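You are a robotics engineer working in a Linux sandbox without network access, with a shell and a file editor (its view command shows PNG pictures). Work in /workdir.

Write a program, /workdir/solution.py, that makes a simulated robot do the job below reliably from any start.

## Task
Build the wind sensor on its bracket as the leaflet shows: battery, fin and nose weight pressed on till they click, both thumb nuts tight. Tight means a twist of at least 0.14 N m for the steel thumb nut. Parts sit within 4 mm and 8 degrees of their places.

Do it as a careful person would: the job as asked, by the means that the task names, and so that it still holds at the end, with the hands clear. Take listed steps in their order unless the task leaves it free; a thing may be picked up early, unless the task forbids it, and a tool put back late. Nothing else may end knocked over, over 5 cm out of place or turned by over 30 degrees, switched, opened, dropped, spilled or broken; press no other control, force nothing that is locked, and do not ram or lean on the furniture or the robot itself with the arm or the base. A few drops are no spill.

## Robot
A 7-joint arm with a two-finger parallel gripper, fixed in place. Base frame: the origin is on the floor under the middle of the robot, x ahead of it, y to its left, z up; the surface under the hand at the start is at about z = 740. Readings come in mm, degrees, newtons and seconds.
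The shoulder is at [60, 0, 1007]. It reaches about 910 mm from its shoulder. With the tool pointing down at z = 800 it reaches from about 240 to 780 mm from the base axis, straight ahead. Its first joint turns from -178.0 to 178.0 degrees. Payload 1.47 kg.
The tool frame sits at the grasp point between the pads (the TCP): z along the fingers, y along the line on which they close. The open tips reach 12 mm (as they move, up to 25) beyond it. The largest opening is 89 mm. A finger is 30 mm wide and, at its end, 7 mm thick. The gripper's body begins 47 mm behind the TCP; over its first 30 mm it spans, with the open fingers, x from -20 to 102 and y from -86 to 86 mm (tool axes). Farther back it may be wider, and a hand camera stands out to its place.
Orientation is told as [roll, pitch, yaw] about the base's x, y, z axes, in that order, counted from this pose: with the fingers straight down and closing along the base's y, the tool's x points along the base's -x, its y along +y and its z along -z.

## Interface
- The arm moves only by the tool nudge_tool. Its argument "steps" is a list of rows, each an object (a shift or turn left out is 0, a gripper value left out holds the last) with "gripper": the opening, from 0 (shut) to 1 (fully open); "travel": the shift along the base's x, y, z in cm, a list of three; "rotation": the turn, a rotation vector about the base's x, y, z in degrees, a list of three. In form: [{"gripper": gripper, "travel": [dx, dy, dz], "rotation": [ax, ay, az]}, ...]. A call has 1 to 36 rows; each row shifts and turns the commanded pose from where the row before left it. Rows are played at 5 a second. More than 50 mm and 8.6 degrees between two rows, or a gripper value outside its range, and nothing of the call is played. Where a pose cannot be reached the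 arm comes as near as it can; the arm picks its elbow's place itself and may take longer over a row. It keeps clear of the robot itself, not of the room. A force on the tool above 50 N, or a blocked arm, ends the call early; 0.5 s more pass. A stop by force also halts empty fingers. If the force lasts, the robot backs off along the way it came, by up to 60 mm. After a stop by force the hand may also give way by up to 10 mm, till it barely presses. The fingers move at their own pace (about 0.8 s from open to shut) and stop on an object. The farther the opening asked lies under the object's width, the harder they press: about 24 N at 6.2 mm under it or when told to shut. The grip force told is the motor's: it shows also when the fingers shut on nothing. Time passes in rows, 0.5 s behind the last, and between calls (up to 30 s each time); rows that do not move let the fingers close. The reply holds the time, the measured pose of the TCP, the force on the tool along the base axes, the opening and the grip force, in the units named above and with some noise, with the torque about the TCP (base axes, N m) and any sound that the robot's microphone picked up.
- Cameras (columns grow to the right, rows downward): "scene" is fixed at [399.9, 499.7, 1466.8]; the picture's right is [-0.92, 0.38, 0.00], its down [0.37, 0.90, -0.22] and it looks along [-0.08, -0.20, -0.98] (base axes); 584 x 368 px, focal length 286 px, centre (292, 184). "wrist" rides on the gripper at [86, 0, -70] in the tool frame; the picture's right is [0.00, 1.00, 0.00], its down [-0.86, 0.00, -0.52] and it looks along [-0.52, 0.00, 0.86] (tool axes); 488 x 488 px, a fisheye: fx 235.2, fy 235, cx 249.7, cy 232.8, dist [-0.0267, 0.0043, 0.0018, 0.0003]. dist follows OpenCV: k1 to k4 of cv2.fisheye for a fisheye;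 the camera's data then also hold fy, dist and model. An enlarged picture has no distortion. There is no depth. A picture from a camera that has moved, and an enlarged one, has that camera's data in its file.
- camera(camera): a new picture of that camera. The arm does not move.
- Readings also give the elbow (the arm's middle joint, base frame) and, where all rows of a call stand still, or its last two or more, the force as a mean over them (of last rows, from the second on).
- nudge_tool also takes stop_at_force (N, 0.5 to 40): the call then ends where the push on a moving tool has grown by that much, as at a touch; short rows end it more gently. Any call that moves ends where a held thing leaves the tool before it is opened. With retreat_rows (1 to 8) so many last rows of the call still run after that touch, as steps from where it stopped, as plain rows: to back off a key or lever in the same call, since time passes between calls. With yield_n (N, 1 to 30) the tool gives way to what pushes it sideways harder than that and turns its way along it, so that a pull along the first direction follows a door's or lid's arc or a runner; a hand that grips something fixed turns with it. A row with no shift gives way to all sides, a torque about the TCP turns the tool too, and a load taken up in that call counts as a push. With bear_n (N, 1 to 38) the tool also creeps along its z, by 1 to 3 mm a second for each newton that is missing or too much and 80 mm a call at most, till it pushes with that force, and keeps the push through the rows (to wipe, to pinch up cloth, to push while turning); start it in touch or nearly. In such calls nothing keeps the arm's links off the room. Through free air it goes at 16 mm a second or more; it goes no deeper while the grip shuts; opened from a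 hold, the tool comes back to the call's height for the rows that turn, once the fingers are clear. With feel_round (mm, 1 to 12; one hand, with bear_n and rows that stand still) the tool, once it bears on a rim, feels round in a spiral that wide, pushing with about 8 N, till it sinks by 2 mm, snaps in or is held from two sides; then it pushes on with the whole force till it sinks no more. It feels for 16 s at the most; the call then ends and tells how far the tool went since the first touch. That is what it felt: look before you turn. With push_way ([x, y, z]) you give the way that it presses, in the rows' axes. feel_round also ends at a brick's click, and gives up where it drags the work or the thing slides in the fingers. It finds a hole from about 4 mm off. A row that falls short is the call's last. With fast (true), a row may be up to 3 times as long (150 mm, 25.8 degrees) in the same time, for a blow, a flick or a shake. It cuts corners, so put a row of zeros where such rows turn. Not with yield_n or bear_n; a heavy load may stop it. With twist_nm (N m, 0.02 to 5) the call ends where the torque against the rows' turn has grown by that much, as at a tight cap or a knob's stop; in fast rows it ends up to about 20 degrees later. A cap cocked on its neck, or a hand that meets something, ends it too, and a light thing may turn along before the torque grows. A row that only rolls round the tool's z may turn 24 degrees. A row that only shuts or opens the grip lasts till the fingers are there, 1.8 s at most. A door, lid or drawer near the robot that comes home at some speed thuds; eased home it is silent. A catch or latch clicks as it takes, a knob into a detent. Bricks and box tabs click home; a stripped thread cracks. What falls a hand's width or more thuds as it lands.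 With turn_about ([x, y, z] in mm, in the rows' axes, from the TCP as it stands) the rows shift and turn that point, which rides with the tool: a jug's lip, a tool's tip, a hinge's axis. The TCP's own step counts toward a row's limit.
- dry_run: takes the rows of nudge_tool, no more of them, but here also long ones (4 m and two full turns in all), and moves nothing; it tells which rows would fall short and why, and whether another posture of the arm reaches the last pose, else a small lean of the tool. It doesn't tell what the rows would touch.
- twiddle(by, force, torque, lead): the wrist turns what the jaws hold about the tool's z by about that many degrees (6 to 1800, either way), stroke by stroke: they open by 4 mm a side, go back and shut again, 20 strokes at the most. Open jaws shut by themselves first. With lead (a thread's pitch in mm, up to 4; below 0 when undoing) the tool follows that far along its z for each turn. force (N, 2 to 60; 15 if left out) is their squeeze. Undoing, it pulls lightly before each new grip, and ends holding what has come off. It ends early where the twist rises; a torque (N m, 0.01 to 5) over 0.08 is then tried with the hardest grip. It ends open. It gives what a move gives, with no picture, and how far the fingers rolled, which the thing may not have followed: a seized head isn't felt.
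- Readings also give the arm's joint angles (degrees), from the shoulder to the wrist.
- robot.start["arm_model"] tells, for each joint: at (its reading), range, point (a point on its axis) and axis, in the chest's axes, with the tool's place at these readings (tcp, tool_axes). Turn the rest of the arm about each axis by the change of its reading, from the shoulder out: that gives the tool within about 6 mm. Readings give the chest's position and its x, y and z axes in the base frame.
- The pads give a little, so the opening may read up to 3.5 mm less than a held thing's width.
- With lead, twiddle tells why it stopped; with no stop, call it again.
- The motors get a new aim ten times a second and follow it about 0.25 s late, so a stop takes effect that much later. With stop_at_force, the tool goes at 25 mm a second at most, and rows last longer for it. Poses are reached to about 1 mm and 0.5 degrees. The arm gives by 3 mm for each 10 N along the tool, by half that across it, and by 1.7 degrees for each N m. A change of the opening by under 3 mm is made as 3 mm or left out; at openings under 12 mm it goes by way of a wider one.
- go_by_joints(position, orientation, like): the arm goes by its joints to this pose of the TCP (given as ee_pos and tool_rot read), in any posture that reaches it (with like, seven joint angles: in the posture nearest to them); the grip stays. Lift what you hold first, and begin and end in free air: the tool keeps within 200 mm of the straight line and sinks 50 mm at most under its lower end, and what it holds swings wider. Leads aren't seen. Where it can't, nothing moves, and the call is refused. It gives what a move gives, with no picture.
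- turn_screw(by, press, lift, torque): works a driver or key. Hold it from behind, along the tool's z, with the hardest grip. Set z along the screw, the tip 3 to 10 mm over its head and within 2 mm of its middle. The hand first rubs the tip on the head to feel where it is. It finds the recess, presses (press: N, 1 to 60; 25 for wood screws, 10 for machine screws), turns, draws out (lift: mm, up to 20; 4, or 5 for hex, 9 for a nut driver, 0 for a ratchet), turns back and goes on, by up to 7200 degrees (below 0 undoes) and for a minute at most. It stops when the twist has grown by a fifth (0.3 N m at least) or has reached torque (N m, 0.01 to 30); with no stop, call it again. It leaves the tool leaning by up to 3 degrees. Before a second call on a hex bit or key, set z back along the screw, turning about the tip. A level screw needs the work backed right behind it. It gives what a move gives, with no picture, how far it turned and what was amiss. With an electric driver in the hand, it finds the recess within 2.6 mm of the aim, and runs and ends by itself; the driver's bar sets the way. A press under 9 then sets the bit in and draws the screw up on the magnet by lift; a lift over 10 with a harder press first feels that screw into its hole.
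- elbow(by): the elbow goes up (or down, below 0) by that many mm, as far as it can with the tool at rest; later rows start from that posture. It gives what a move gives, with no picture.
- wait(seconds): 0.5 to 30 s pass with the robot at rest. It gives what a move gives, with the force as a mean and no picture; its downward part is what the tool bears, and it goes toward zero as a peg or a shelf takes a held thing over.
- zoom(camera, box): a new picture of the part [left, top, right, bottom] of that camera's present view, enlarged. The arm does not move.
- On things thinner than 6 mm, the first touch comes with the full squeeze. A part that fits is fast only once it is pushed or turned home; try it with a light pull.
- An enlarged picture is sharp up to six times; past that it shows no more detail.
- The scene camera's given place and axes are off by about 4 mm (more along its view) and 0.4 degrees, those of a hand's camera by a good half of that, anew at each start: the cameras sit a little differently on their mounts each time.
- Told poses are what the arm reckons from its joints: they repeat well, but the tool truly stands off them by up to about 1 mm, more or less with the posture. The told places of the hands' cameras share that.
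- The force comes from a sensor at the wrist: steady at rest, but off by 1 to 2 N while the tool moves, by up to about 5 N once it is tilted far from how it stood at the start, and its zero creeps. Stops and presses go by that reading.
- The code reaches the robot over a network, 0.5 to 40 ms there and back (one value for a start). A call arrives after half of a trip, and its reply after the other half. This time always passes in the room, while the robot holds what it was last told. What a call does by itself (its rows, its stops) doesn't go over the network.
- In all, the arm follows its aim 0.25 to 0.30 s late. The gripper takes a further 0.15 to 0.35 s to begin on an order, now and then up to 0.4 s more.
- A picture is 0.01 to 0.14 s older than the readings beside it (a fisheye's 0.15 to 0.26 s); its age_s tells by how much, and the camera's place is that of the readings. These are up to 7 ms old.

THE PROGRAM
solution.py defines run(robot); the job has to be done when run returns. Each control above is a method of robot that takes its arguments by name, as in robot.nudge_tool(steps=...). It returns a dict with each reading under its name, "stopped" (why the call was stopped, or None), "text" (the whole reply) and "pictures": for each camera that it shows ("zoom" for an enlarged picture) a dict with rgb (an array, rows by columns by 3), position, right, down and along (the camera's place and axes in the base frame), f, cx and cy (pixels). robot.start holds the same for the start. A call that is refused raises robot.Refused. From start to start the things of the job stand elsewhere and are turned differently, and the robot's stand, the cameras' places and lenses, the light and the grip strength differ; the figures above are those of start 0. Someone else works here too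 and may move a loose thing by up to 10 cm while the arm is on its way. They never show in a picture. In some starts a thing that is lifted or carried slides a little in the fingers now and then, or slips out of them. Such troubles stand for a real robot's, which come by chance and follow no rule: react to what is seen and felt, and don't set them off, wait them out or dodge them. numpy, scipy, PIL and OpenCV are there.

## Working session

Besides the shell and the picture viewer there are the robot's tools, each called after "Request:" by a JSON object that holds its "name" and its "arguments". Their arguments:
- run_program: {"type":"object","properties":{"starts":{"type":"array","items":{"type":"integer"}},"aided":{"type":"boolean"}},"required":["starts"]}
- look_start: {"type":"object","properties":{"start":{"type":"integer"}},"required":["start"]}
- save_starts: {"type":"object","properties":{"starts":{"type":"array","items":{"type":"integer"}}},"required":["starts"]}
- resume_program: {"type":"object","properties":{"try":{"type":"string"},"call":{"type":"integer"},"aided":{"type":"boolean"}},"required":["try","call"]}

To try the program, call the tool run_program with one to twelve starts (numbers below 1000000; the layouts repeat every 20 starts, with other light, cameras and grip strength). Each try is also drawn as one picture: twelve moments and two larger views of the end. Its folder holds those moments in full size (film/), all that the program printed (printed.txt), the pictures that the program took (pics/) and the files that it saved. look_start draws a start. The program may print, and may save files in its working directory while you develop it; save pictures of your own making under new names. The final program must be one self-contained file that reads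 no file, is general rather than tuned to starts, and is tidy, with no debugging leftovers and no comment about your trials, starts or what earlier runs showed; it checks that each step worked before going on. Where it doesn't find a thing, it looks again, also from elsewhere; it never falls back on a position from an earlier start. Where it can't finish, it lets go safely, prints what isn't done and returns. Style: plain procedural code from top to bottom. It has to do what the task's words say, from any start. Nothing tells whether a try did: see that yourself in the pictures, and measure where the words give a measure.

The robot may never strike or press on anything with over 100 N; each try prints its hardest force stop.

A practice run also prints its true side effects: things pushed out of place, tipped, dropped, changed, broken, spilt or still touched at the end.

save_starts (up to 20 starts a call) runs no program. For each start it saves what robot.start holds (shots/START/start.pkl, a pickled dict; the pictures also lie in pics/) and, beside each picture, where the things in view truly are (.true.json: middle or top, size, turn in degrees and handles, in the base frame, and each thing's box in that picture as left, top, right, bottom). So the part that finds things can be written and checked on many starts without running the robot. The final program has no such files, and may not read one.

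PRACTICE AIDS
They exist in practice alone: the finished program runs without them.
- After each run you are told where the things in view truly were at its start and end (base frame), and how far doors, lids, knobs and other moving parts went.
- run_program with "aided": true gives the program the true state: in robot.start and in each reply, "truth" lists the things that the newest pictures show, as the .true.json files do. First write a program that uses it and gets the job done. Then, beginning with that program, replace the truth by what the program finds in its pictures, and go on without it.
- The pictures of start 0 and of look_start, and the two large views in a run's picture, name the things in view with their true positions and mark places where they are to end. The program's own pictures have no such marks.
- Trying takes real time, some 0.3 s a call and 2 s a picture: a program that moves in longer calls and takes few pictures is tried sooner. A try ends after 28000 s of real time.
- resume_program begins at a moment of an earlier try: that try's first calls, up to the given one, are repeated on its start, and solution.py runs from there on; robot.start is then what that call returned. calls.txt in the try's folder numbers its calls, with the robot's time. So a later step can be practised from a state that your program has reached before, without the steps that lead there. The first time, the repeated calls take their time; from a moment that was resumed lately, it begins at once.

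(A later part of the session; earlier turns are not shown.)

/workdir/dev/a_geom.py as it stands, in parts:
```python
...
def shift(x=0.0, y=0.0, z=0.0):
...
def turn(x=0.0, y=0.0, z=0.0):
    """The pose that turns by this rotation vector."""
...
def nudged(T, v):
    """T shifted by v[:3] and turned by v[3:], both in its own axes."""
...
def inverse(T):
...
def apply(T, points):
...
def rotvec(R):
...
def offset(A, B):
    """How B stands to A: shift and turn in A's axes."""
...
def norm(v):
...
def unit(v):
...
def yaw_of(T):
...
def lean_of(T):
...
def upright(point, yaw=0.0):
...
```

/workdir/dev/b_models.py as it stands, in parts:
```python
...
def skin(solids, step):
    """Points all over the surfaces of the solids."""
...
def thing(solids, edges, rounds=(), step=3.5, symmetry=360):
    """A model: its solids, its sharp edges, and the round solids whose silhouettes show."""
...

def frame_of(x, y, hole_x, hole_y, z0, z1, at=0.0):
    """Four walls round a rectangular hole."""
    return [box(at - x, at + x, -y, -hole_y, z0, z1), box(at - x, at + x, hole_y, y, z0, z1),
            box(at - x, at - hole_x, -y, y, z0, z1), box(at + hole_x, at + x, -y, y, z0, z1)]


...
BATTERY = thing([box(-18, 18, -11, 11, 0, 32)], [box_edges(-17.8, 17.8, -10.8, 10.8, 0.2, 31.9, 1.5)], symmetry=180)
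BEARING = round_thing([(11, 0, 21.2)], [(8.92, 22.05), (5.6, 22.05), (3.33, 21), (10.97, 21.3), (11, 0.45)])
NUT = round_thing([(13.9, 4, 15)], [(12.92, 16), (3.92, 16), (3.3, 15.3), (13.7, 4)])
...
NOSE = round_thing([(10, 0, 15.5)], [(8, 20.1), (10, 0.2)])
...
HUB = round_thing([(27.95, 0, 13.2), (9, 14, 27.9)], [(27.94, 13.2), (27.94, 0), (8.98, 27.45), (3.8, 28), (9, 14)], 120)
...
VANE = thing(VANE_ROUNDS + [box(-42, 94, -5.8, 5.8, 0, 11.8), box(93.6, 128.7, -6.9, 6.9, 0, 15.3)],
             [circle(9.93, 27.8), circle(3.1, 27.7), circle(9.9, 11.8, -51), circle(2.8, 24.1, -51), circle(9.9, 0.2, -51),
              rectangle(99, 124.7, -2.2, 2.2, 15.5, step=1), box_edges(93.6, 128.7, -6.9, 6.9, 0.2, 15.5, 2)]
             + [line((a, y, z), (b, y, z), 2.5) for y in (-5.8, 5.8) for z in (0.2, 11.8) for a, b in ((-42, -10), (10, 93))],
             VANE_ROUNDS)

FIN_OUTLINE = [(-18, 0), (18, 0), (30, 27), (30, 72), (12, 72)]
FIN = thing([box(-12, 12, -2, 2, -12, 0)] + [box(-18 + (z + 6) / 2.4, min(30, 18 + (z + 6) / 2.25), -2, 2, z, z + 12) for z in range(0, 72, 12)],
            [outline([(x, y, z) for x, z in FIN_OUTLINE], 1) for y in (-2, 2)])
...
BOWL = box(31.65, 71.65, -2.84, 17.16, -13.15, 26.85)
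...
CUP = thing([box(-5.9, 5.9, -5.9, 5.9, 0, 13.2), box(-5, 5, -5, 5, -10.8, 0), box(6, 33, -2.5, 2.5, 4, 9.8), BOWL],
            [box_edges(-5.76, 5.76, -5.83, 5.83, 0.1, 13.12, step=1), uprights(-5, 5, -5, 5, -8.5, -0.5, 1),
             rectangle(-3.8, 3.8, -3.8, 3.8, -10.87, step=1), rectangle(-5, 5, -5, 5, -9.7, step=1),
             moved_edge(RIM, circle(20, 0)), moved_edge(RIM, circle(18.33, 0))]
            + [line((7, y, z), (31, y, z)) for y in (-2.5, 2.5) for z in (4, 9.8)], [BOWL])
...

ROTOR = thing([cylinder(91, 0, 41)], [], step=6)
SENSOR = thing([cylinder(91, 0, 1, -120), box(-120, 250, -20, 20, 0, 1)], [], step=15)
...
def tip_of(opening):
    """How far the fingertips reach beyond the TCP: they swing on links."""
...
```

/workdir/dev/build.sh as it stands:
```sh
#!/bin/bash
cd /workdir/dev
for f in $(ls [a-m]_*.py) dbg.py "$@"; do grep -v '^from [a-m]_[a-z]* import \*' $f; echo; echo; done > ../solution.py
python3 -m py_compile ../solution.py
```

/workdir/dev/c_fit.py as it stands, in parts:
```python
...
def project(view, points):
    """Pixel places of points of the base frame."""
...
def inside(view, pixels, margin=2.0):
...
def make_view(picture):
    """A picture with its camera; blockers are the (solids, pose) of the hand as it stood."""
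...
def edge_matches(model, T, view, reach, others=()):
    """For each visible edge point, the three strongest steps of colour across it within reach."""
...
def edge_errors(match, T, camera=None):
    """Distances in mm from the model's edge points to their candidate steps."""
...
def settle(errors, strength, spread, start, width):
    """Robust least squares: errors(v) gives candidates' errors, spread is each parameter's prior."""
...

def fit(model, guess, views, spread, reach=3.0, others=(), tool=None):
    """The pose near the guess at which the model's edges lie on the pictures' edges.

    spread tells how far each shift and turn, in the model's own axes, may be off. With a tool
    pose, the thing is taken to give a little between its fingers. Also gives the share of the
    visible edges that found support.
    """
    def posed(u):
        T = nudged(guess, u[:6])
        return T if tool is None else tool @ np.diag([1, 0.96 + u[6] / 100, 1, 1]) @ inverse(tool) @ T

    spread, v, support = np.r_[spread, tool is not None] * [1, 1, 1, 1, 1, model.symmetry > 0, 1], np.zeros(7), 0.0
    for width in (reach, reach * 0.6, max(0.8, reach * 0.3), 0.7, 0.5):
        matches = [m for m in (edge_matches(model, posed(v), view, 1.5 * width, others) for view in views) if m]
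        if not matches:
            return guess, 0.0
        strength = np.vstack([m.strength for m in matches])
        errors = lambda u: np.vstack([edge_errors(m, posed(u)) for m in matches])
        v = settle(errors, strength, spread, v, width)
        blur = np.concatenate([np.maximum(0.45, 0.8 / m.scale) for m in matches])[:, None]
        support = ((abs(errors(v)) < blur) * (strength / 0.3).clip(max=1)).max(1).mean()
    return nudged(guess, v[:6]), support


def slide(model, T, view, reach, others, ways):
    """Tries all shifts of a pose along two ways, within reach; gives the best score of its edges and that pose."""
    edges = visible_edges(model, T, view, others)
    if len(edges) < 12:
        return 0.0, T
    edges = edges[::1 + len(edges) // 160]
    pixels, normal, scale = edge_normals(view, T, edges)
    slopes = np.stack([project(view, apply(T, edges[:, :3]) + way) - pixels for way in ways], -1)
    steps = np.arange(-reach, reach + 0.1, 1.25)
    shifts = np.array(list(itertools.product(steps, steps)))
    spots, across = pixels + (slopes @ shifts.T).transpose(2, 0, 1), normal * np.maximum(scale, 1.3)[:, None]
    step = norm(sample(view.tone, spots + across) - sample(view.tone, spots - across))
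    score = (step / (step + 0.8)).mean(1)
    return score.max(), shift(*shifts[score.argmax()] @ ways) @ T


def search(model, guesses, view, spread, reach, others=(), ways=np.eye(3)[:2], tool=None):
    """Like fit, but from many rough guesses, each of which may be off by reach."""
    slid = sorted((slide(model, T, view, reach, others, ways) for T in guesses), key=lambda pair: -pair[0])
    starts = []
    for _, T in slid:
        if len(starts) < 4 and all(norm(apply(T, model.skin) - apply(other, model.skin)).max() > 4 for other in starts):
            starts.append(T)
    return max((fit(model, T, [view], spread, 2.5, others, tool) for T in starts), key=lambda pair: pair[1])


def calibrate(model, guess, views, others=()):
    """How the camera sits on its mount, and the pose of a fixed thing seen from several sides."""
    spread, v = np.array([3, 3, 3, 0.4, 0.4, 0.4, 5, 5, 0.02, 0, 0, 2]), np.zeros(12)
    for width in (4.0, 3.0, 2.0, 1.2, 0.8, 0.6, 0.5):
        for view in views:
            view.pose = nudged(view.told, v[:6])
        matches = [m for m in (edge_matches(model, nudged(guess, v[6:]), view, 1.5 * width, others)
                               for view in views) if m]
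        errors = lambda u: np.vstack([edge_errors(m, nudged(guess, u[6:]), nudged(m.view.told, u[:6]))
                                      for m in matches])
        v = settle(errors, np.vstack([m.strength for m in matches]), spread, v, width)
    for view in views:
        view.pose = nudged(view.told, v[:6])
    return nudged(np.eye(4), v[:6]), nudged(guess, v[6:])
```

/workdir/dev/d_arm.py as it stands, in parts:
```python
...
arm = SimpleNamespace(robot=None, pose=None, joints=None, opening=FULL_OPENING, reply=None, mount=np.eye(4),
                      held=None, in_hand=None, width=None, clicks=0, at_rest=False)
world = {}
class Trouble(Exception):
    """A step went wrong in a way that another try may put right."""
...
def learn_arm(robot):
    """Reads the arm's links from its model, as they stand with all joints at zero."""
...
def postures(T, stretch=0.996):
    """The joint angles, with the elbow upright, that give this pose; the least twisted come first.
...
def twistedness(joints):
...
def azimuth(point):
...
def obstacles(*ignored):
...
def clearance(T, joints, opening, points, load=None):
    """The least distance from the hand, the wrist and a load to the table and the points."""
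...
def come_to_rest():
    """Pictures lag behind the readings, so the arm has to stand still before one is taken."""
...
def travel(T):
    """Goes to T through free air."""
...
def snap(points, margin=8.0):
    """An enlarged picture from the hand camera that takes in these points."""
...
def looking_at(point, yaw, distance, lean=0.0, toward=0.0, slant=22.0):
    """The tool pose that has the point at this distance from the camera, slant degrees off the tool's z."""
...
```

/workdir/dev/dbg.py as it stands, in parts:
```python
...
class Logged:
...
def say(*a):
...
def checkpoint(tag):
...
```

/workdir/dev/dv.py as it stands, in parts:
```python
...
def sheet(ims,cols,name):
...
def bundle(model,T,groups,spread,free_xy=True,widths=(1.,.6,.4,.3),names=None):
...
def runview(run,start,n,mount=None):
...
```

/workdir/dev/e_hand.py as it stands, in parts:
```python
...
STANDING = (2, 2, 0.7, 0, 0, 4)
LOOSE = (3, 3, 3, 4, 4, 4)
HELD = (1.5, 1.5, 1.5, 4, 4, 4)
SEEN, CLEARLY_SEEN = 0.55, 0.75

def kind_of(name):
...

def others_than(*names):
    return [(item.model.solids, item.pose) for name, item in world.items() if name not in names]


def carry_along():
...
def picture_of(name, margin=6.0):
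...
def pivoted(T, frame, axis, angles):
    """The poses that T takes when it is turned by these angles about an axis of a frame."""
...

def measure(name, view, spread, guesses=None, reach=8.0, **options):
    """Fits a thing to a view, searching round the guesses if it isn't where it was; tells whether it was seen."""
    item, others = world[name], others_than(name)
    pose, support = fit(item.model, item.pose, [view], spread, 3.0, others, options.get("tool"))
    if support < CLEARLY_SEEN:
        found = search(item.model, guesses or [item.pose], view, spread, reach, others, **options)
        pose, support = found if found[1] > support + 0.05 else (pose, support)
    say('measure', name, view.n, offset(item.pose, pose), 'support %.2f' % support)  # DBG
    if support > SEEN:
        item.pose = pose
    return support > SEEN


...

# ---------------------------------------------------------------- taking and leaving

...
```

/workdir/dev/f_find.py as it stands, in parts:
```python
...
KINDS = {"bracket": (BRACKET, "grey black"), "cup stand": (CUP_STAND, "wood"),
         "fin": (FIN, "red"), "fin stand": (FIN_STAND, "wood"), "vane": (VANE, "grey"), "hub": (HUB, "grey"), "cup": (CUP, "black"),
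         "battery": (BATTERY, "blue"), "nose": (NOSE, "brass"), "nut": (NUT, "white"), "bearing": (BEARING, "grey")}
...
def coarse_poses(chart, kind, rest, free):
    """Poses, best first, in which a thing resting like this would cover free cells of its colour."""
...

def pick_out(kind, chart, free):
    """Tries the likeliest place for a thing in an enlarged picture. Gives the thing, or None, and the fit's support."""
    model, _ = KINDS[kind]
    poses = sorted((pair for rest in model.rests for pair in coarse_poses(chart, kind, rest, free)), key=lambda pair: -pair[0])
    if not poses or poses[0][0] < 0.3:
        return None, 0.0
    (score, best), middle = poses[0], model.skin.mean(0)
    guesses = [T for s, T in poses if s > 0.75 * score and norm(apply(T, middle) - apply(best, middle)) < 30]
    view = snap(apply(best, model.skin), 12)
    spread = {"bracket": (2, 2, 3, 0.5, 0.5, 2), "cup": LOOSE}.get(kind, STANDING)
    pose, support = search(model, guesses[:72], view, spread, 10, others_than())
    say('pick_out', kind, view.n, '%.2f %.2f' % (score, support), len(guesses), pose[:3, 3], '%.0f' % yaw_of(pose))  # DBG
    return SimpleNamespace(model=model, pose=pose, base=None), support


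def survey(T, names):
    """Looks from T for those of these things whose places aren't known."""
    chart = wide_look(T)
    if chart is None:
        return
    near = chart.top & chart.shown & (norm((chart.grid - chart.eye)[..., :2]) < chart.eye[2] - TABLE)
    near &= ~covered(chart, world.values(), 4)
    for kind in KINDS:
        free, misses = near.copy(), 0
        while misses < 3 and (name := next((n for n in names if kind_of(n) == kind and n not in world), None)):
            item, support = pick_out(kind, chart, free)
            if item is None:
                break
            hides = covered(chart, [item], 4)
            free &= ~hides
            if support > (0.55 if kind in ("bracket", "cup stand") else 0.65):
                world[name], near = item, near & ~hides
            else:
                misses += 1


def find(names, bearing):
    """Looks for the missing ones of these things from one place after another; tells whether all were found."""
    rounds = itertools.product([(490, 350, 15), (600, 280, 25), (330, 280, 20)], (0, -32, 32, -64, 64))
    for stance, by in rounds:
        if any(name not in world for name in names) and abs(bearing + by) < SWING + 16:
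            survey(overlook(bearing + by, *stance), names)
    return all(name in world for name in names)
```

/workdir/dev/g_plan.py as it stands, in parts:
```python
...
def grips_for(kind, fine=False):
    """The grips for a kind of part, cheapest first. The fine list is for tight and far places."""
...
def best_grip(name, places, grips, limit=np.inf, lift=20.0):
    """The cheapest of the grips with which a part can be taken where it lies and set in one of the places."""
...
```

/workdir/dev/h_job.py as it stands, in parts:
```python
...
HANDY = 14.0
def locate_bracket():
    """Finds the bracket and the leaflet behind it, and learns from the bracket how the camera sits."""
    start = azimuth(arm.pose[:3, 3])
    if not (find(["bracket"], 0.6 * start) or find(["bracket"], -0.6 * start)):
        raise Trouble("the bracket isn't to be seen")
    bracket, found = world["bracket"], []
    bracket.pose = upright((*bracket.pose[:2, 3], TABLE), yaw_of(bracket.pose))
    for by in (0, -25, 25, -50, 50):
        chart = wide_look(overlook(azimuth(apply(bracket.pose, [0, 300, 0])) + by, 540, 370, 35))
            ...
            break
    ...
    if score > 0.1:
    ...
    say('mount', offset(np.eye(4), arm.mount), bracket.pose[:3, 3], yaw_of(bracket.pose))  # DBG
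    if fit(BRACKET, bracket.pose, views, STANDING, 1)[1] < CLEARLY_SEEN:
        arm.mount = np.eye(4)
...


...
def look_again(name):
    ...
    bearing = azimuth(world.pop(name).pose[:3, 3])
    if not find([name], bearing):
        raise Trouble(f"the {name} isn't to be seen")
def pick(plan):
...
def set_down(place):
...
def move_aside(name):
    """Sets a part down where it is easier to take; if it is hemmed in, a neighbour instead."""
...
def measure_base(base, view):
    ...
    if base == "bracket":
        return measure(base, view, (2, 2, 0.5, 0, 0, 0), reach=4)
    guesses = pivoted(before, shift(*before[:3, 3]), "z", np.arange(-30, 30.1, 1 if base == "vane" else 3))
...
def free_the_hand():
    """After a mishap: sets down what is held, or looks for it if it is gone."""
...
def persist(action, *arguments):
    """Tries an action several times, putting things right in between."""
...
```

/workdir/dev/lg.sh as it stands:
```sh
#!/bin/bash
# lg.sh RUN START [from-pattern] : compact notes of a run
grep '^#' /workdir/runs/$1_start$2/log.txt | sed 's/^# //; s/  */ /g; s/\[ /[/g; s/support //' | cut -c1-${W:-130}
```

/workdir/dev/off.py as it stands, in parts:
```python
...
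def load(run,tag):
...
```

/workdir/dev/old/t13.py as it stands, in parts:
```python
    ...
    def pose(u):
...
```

View /workdir/pics/vw.png

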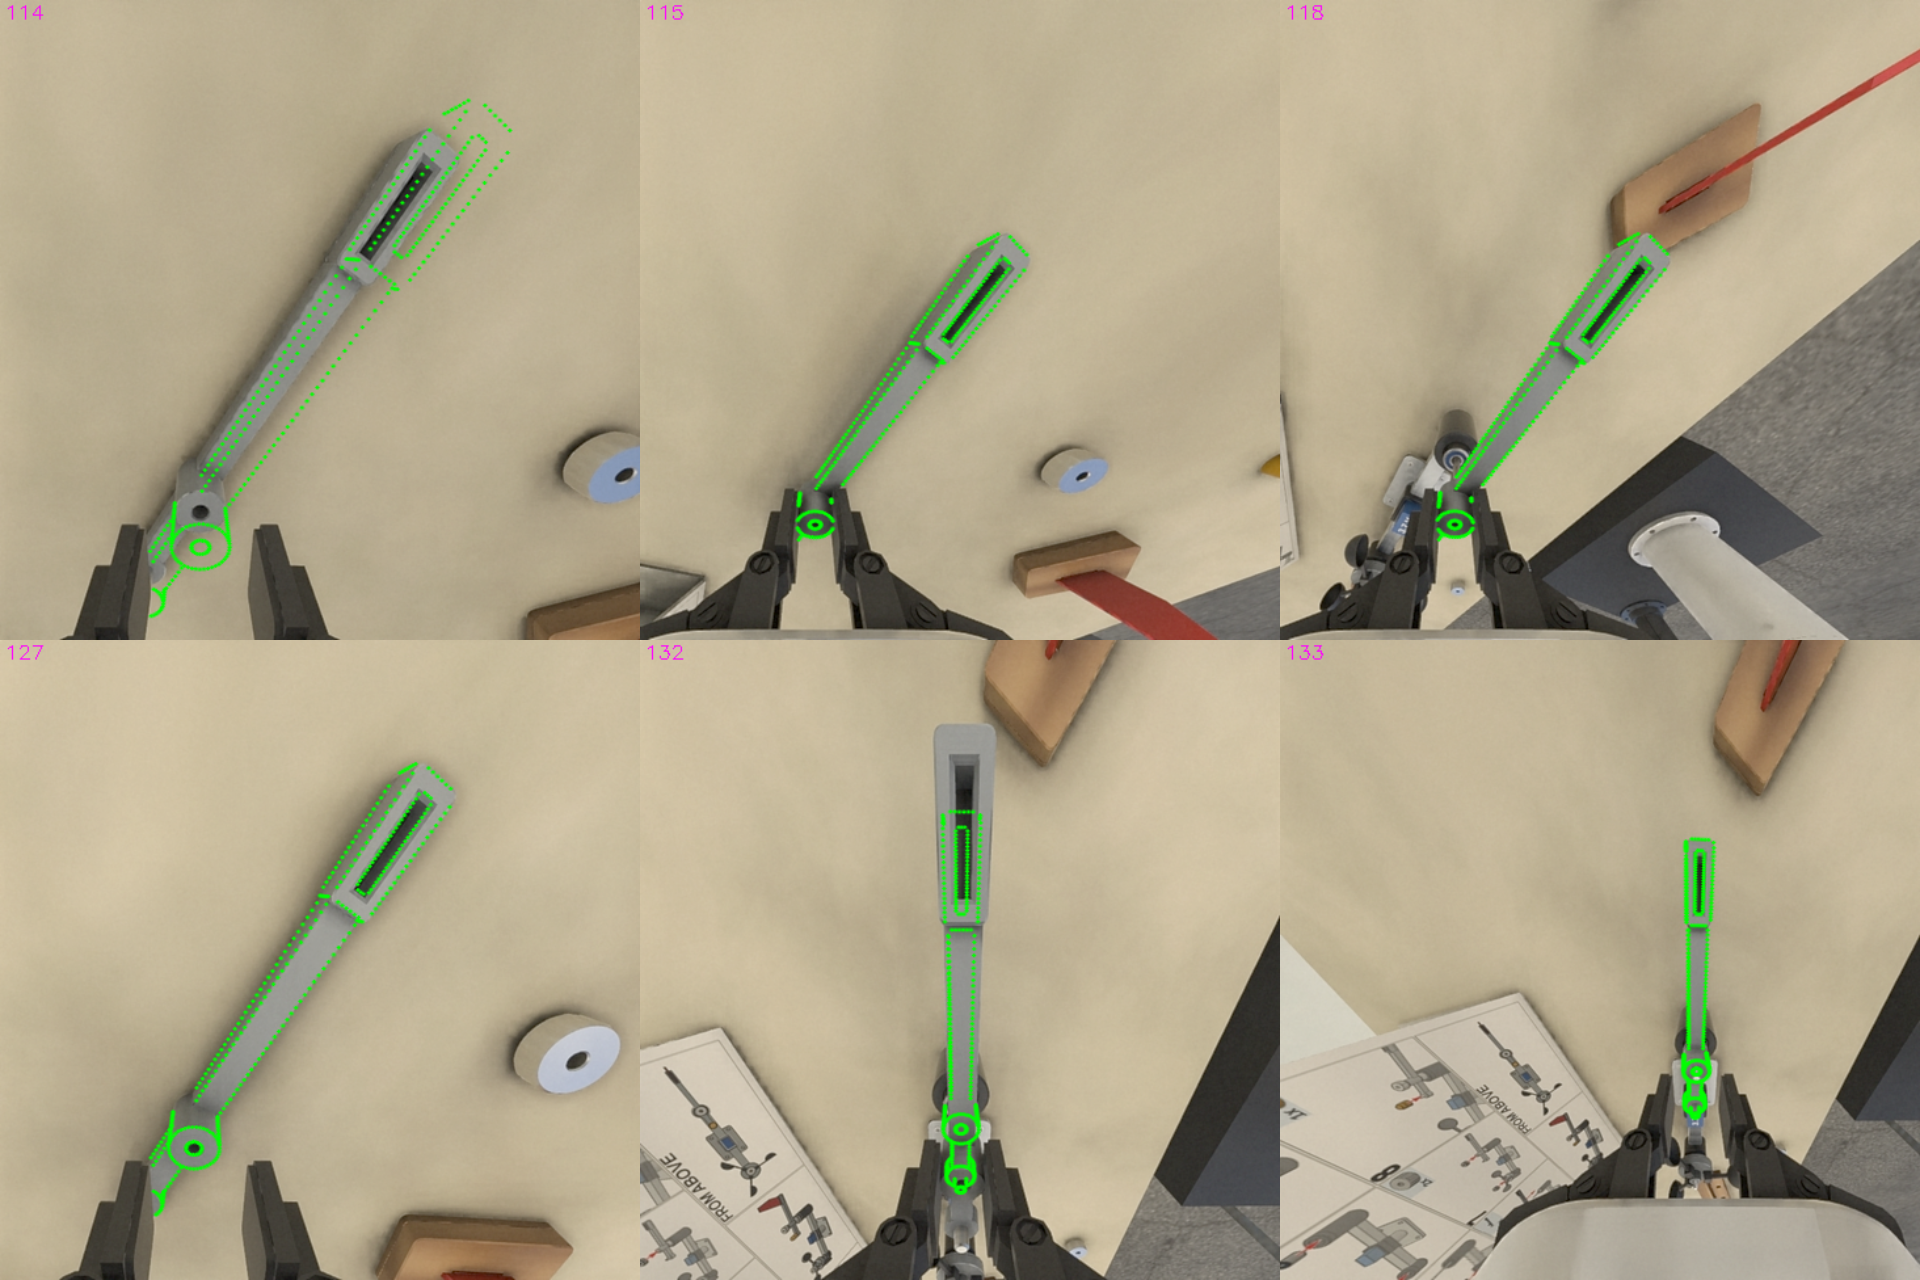

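```bash
cd /workdir/dev; cp -r /workdir/dev /workdir/dev_bak1; python3 - <<'E'
s=open('c_fit.py').read()
a=s.index('def fit('); b=s.index('def slide(')
s=s[:a]+'''def fit(model, guess, views, spread, reach=3.0, others=(), about=np.eye(4), squeezed=None):
    """The pose near the guess at which the model's edges lie on the pictures' edges.

    spread tells how far each shift and turn may be off, in the axes of the frame about, which rides
    on the model. A thing squeezed by a tool at some pose gives a little between its fingers. Also
    tells the share of the visible edge points that found support, and their number.
    """
    def placed(u):
        return nudged(guess @ about, u[:6]) @ inverse(about)

    def drawn(u):
        if squeezed is None:
            return placed(u)
        return squeezed @ np.diag([1, 0.96 + u[6] / 100, 1, 1]) @ inverse(squeezed) @ placed(u)

    spread, v = np.r_[spread, squeezed is not None], np.zeros(7)
    for width in (reach, reach * 0.6, max(0.8, reach * 0.3), 0.7, 0.5):
        matches = [m for m in (edge_matches(model, drawn(v), view, 1.5 * width, others) for view in views) if m]
        if not matches:
            return SimpleNamespace(pose=guess, support=0.0, count=0)
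        strength = np.vstack([m.strength for m in matches])
        errors = lambda u: np.vstack([edge_errors(m, drawn(u)) for m in matches])
        v = settle(errors, strength, spread, v, width)
    blur = np.concatenate([np.maximum(0.45, 0.8 / m.scale) for m in matches])[:, None]
    support = ((abs(errors(v)) < blur) * (strength / 0.3).clip(max=1)).max(1)
    return SimpleNamespace(pose=placed(v), support=support.mean(), count=len(support))


'''+s[b:]
a=s.index('def search('); b=s.index('def calibrate(')
s=s[:a]+'''def search(model, guesses, views, spread, reach, others=(), ways=np.eye(3)[:2], **options):
    """Like fit, but from many rough guesses, each of which may be off by reach."""
    slid = sorted((slide(model, T, views[0], reach, others, ways) for T in guesses), key=lambda pair: -pair[0])
    starts = []
    for _, T in slid:
        if len(starts) < 4 and all(norm(apply(T, model.skin) - apply(other, model.skin)).max() > 4 for other in starts):
            starts.append(T)
    return max((fit(model, T, views, spread, 2.5, others, **options) for T in starts), key=lambda found: found.support)


'''+s[b:]
open('c_fit.py','w').write(s)

s=open('b_models.py').read()
s=s.replace('''def frame_of(''','''def may_lie(model, *turns):
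    """Adds the ways in which a part can come to lie on the table when it falls."""
    model.rests += [shift(z=-apply(T, model.skin)[:, 2].min()) @ T for T in turns]


def frame_of(''')
s=s.replace('''ROTOR = thing(''','''SIDE, OTHER_SIDE, HEAD = turn(x=90), turn(x=-90), turn(x=180)
may_lie(BATTERY, SIDE, turn(y=90), HEAD)
may_lie(BEARING, SIDE, HEAD)
may_lie(NUT, SIDE, HEAD)
may_lie(NOSE, SIDE, HEAD)
may_lie(HUB, SIDE, turn(x=143), HEAD)
may_lie(VANE, turn(y=1.3) @ SIDE, turn(y=1.3) @ OTHER_SIDE, turn(y=6) @ HEAD)
may_lie(FIN, SIDE, OTHER_SIDE)
may_lie(CUP, turn(y=2.3) @ SIDE)

ROTOR = thing(''')
open('b_models.py','w').write(s)
E
cat > x1.py <<'E'
def portraits(name,dist=120,sides=(0,90,180,270),points=None):
    item=world[name]; out=[]
    for pts in points or [item.model.skin]:
        P=apply(item.pose,pts); mid=(P.max(0)+P.min(0))/2
        for side in sides:
            for slant,lean in ((22,0),(22,22)):
                yaw=azimuth(mid)+side+45
                T=looking_at(mid,yaw,dist,lean,yaw,slant)
                if postures(T) and clearance(T,postures(T)[0],arm.opening,obstacles())>10:
                    try: travel(T)
                    except Trouble: continue
                    out.append(snap(P,6).n)
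    say('portraits',name,out)
def run(robot):
    learn_arm(robot); arm.robot=Logged(robot)
    persist(locate_bracket); persist(find_parts); checkpoint('s')
    move_aside('vane'); checkpoint('v')
    portraits('vane',135,points=[[(-62,-12,0),(12,12,28)],[(85,-10,0),(130,10,16)]])
    checkpoint('p')
    for name in ('battery','bearing 1','hub','nut 1','nose','vane'):
        try:
            item=world[name]; home=item.pose
            plan=best_grip(name,[home],grips_for(kind_of(name)),HANDY); pick(plan)
            cam=np.array(robot.start['pictures']['scene']['position']); best=None
            for r in (350,450,550):
              for z in (1050,1150,1250):
                for az in range(-60,100,20):
                    p=apply(upright(arm.shoulder*[1,1,0],az),[r,0,z]); d=unit(cam-p)
                    v=make_view(robot.start['pictures']['scene'])
                    if not inside(v,project(v,p),40): continue
                    for roll in range(0,360,45):
                        x=unit(np.cross(d,[.3,.2,1])); T=np.eye(4); T[:3]=np.c_[x,np.cross(d,x),d,p]; T=T@turn(z=roll)
                        if postures(T) and norm(cam-p)>230 and (best is None or norm(cam-p)+20*twistedness(postures(T)[0])<best[0]): best=(norm(cam-p)+20*twistedness(postures(T)[0]),T)
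            travel(best[1]); come_to_rest(); carry_along()
            px=project(v,apply(item.pose,item.model.skin)); m=(px.max(0)+px.min(0))/2; h=max(np.ptp(px,axis=0).max()/2+10,24)
            arm.robot.zoom(camera='scene',box=[int(x) for x in np.r_[m-h,m+h]]); say('under',name,best[0])
            set_down(home)
        except (Trouble,arm.robot.Refused) as e: say('TROUBLE',name,e); free_the_hand()
E
python3 - <<'E'
import re
s=open('/workdir/dev/e_hand.py').read()
a=s.index('def measure('); b=s.index('# ---------------------------------------------------------------- taking')
s=s[:a]+'''def rest_of(item):
    """Of the ways in which a thing can rest, the one nearest to how it lies."""
    return max(item.model.rests, key=lambda rest: rest[2, :3] @ item.pose[2, :3])


def measure(name, views, spread, turnings=(), reach=8.0, model=None, **options):
    """Fits a thing to views; tells how well. If it isn't where it was, searches through one turning after the other.

    A turning is a frame that rides on the thing, an axis of it and the angles to try.
    """
    item, others = world[name], others_than(name, *riders_of(name))
    model, ways = model or item.model, options.pop("ways", np.eye(3)[:2])
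    best = fit(model, item.pose, views, spread, 3.0, others, **options)
    for frame, axis, angles in turnings or [(np.eye(4), "z", [0])]:
        if best.support < CLEARLY_SEEN:
            guesses = [T for start in (best.pose, item.pose) for T in pivoted(start, start @ frame, axis, angles)]
            found = search(model, guesses, views, spread, reach, others, ways, **options)
            best = found if found.support > best.support + 0.03 else best
    say('measure', name, views[0].n, offset(item.pose, best.pose), 'support %.2f' % best.support)  # DBG
    if best.support > SEEN:
        item.pose = best.pose
    return best.support > SEEN


def measure_on_table(name):
    item = world[name]
    level = inverse(rest_of(item))
    level[:3, 3] = item.model.skin.mean(0)
    flat = lean_of(item.pose @ level) < 0.01 and item.model is not CUP
    return measure(name, [picture_of(name)], STANDING if flat else LOOSE, [(level, "z", range(-12, 13, 3))], about=level)


def measure_in_hand():
    """Finds how the held part sits between the fingers now."""
    item, views = world[arm.held], [picture_of(arm.held)]
    pads = inverse(item.pose) @ arm.pose @ shift(z=tip_of(arm.opening) - 5)
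    turnings = [(pads, "y", range(-30, 31, 3))]
    if item.model is CUP:
        turnings += [(shift(*BOWL.centre), axis, range(-24, 25, 3)) for axis in "yxzy"]
    if item.model is VANE:
        turnings += [(np.eye(4), "z", np.arange(-20, 21, 1.5)), (pads, "y", np.arange(-20, 21, 1.5))]
        views.append(snap(apply(item.pose, BOSS)))
    if not (arm.opening > arm.width - 5
            and measure(arm.held, views, HELD, turnings, ways=arm.pose[:3, [0, 2]].T, about=pads,
                        squeezed=views[0].tool if item.model is CUP else None)):
        raise Trouble(f"the {arm.held} isn't seen in the hand")
    arm.in_hand = inverse(arm.pose) @ item.pose


'''+s[b:]
s=s.replace("SEEN, CLEARLY_SEEN = 0.55, 0.75","SEEN, CLEARLY_SEEN = 0.6, 0.86")
s=s.replace('''def others_than(''','''def riders_of(base):
    return [name for name, item in world.items() if item.base == base != "bracket"]


def others_than(''')
open('/workdir/dev/e_hand.py','w').write(s)
s=open('/workdir/dev/b_models.py').read()
s=s.replace("FIN_OUTLINE = ","BOSS = [(x, y, z) for x in (-12, 12) for y in (-12, 12) for z in (0, 28)]\n\nFIN_OUTLINE = ")
open('/workdir/dev/b_models.py','w').write(s)
s=open('/workdir/dev/f_find.py').read()
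a=s.index('def pick_out('); b=s.index('def survey(')
s=s[:a]+'''def pick_out(kind, chart, free, fallen):
    """Tries the likeliest place for a thing in an enlarged picture; gives the best fit there, or None."""
    model, _ = KINDS[kind]
    rests = model.rests if fallen else model.rests[:1]
    lists = [coarse_poses(chart, kind, rest, free) for rest in rests]
    score, best = max((pair for poses in lists for pair in poses), key=lambda pair: pair[0], default=(0, None))
    if score < 0.3:
        return None
    middle, fits = model.skin.mean(0), []
    view = snap(apply(best, model.skin), 12 + 8 * fallen)
    spread = {"bracket": (2, 2, 3, 0.5, 0.5, 2), "cup": LOOSE}.get(kind, STANDING)
    for rest, poses in zip(rests, lists):
        near = [(s, T) for s, T in poses if s > 0.5 * score and norm(apply(T, middle) - apply(best, middle)) < 30]
        if near:
            guesses = [T for s, T in near[:72] if s > 0.75 * near[0][0]]
            fits.append(search(model, guesses, [view], spread, 10, others_than(), about=level_frame(model, rest)))
            say('pick_out', kind, view.n, len(fits), '%.2f %.2f' % (near[0][0], fits[-1].support), fits[-1].count, len(guesses), fits[-1].pose[:3, 3], fits[-1].pose[2, :3])  # DBG
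    return max(fits, key=lambda found: (found.support - 0.55) * np.sqrt(found.count))


'''+s[b:]
s=s.replace('def survey(T, names):','def survey(T, names, fallen):')
s=s.replace('''            item, support = pick_out(kind, chart, free)
            if item is None:
                break
''','''            found = pick_out(kind, chart, free, fallen)
            if found is None:
                break
            item = SimpleNamespace(model=KINDS[kind][0], pose=found.pose, base=None)
''').replace("if support > (0.55","if found.support > (0.55")
s=s.replace("def find(names, bearing):","def find(names, bearing, fallen=False):").replace("*stance), names)","*stance), names, fallen)")
open('/workdir/dev/f_find.py','w').write(s)
s=open('/workdir/dev/e_hand.py').read()
s=s.replace('''    level = inverse(rest_of(item))
    level[:3, 3] = item.model.skin.mean(0)
''','''    level = level_frame(item.model, rest_of(item))
''').replace('''def measure(name,''','''def level_frame(model, rest):
    """The frame in the middle of a model that is level when it rests like this."""
    return shift(*model.skin.mean(0)) @ turn(*-rotvec(rest))


def measure(name,''')
open('/workdir/dev/e_hand.py','w').write(s)
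s=open('/workdir/dev/h_job.py').read()
s=s.replace("STANDING, 1)[1] < CLEARLY_SEEN","STANDING, 1).support < 0.75")
s=s.replace("if not find([name], bearing):","if not find([name], bearing, True):")
s=s.replace("measure(base, view, (2, 2, 0.5, 0, 0, 0), reach=4)","measure(base, [view], (2, 2, 0.5, 0, 0, 0), reach=4)")
open('/workdir/dev/h_job.py','w').write(s)
E
./build.sh x1.py
```

```text
(no output)
```

Request:
{"name": "run_program", "arguments": {"starts": [2], "aided": true}}

```text
start 2: the program ran to its end; ended at 394 s after 330 calls; force stops 0; side effects: none; picture: runs/030_start2/film.png
truly, at the start (base frame, mm): bearing middle [467.0, 511.0, 751.0], turned -71.0 degrees; bearing middle [361.0, 336.0, 751.0], turned -144.0 degrees; rotor hub middle [638.0, 372.0, 754.0], turned -62.0 degrees; wind cup middle [428.0, 441.0, 748.0], turned 11.0 degrees; wind cup middle [416.0, 644.0, 748.0], turned -64.0 degrees; wind cup middle [481.0, 253.0, 748.0], turned -131.0 degrees; vane arm middle [551.0, -28.0, 754.0], turned 85.0 degrees; tail fin middle [483.0, -83.0, 787.0], turned -71.0 degrees; nose weight middle [610.0, -52.0, 751.0], turned 68.0 degrees; sensor battery middle [633.0, 52.0, 756.0], turned -43.0 degrees; steel thumb nut middle [558.0, 398.0, 748.0], turned -62.0 degrees; steel thumb nut middle [502.0, 157.0, 748.0], turned -71.0 degrees; fin stand middle [481.0, -78.0, 748.0], turned -71.0 degrees
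truly, at the end (base frame, mm): bearing middle [467.0, 511.0, 751.0], turned -71.0 degrees; bearing middle [361.0, 336.0, 751.0], turned -143.0 degrees; rotor hub middle [636.0, 373.0, 754.0], turned -62.0 degrees; wind cup middle [428.0, 441.0, 748.0], turned 11.0 degrees; wind cup middle [416.0, 644.0, 748.0], turned -64.0 degrees; wind cup middle [481.0, 253.0, 748.0], turned -131.0 degrees; vane arm middle [501.0, -205.0, 754.0], turned 150.0 degrees; tail fin middle [483.0, -83.0, 787.0], turned -71.0 degrees; nose weight middle [613.0, -52.0, 751.0], turned 68.0 degrees; sensor battery middle [635.0, 53.0, 756.0], turned -43.0 degrees; steel thumb nut middle [558.0, 398.0, 748.0], turned -62.0 degrees; steel thumb nut middle [502.0, 156.0, 748.0], turned -72.0 degrees; fin stand middle [481.0, -78.0, 748.0], turned -71.0 degrees
```

```bash
cd /workdir/dev; ./lg.sh 030 2 | grep -E 'portraits|under|TROUBLE|mount'; cat > t3.py <<'E'
import glob,json,cv2,numpy as np
from dv import sheet
ims=[]
for f in sorted(glob.glob('/workdir/runs/030_start2/pics/*zoom.json')):
    j=json.load(open(f))
    if abs(j['position'][2]-1400)<400 and np.allclose(j['position'],json.load(open('/workdir/shots/2/pics/000_scene.json'))['position'],atol=1): ims.append(cv2.resize(cv2.imread(f[:-4]+'png')[...,::-1],(480,480)))
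print(len(ims)); sheet(ims,3,'under')
E
python3 t3.py
```

```text
mount [-0.85 0.73 -0.74 -0.39 -0.06 -0. ] [570.44 218.81 740. ] -89.83182688010218
portraits vane [39, 40, 41, 42, 43, 44, 45, 46, 47, 48, 49, 50, 51, 52, 53, 54]
under battery 272.0685167859874
under bearing 1 272.0685167859874
under hub 272.0685167859874
under nut 1 272.0685167859874
under nose 272.0685167859874
under vane 272.0685167859874
6
```

View /workdir/pics/under.png

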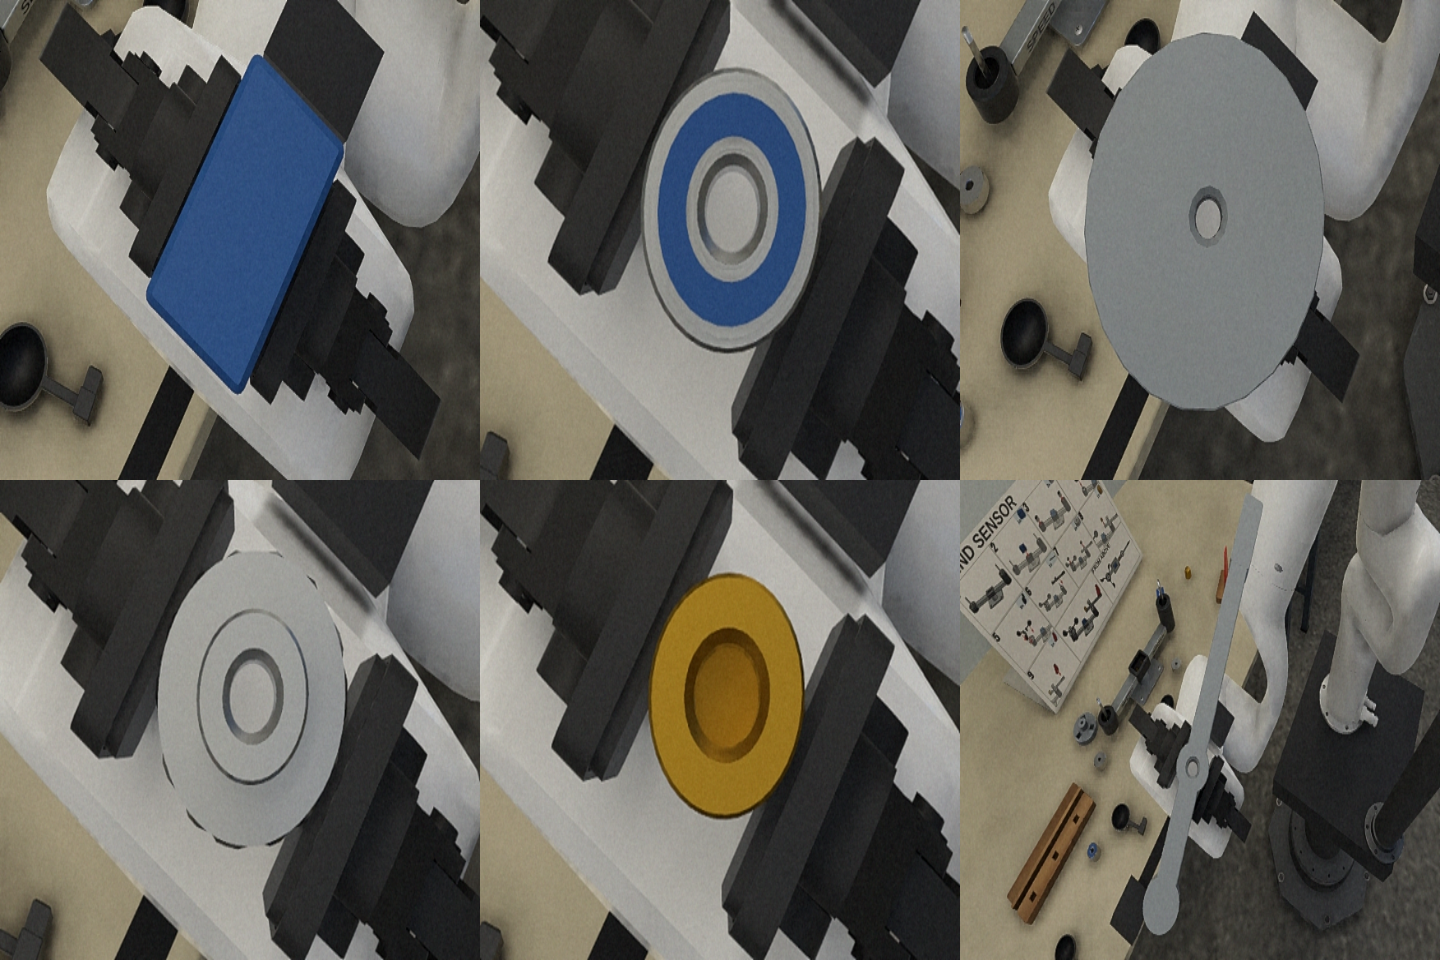

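```bash
cd /workdir/dev; S=480 C=4 python3 vw.py 030 2 '[39,41,43,45,47,49,51,53]' 'vane'; cat > t4.py <<'E'
from off import *
from h_job import *
vs=[dv.runview('030',2,n) for n in range(39,55)]
T=vs[0].rec['world']['vane']; f=fit(VANE,T,vs,LOOSE); print(offset(T,f.pose),f.support,f.pose[:3,3],f.pose[2,:3])
T=upright((*f.pose[:2,3],740),yaw_of(f.pose))
dv.bundle(VANE,T,[vs],[1,1,.05,0,0,1])
E
python3 t4.py
```

```text
[ 0.71 -0.08 -1.75 -0.27  0.23 -0.33] 0.8309874 [ 529.34 -222.67  739.35] [-0. -0.  1.]
group 39 [-0.17  0.07 -0.04  0.    0.    0.  ]
0 circle c [ 0.74  0.05 27.01] r 10.02 d [ 0.73  0.05 -0.79  0.09] n 344 sup 0.82
1 circle c [ 0.72  0.07 26.98] r 3.13 d [ 0.71  0.07 -0.72  0.03] n 168 sup 0.86
2 circle c [-51.32  -0.2   10.86] r 10.05 d [-0.33 -0.2  -0.94  0.15] n 310 sup 0.71
3 circle c [-51.42  -0.19  23.64] r 2.80 d [-0.42 -0.19 -0.46 -0.  ] n 160 sup 0.89
4 circle c [-51.37  -0.14  -0.22] r 10.16 d [-0.39 -0.14 -0.42  0.26] n 138 sup 0.79
5 edge lo [98.48 -2.24 14.3 ] hi [125.02   2.23  14.3 ] d [-0.1  -0.   -1.2   0.42  0.04  0.  ] n 432 sup 0.89
6 edge lo [92.78 -6.99 -0.42] hi [128.71   7.04  14.78] d [-0.4   0.03 -0.67  0.41  0.12 -0.05] n 741 sup 0.79
7 edge lo [-40.67  -6.05   0.09] hi [-11.33  -6.05   0.09] d [ 0.   -0.25 -0.11  0.    0.    0.  ] n 48 sup 1.00
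8 edge lo [11.26 -6.12  0.21] hi [91.74 -6.12  0.21] d [-0.   -0.32  0.01 -0.    0.    0.  ] n 79 sup 0.67
9 edge lo [-40.67  -5.82  11.33] hi [-11.33  -5.82  11.33] d [ 0.   -0.02 -0.47  0.    0.    0.  ] n 93 sup 0.76
10 edge lo [11.26 -5.68 11.34] hi [91.74 -5.68 11.34] d [ 0.    0.12 -0.46  0.    0.    0.  ] n 135 sup 0.58
11 edge lo [-40.67   5.92   0.1 ] hi [-11.33   5.92   0.1 ] d [ 0.    0.12 -0.1   0.    0.    0.  ] n 48 sup 0.98
12 edge lo [11.26  6.12  0.09] hi [91.74  6.12  0.09] d [-0.    0.32 -0.11 -0.    0.    0.  ] n 61 sup 0.98
13 edge lo [-40.67   5.86  11.12] hi [-11.33   5.86  11.12] d [-0.    0.06 -0.68 -0.    0.    0.  ] n 92 sup 0.85
14 edge lo [11.26  5.93 11.06] hi [91.74  5.93 11.06] d [-0.    0.13 -0.74 -0.    0.    0.  ] n 150 sup 0.64
15 round 0.0 28.0 c [0.85 0.24 0.  ] r 10.09 n 217 sup 0.79
16 round 0.0 11.8 c [-51.36   0.05   0.  ] r 10.00 n 84 sup 0.80
17 round 12.0 23.0 c [-51.33  -0.04   0.  ] r 4.02 n 80 sup 0.80
```

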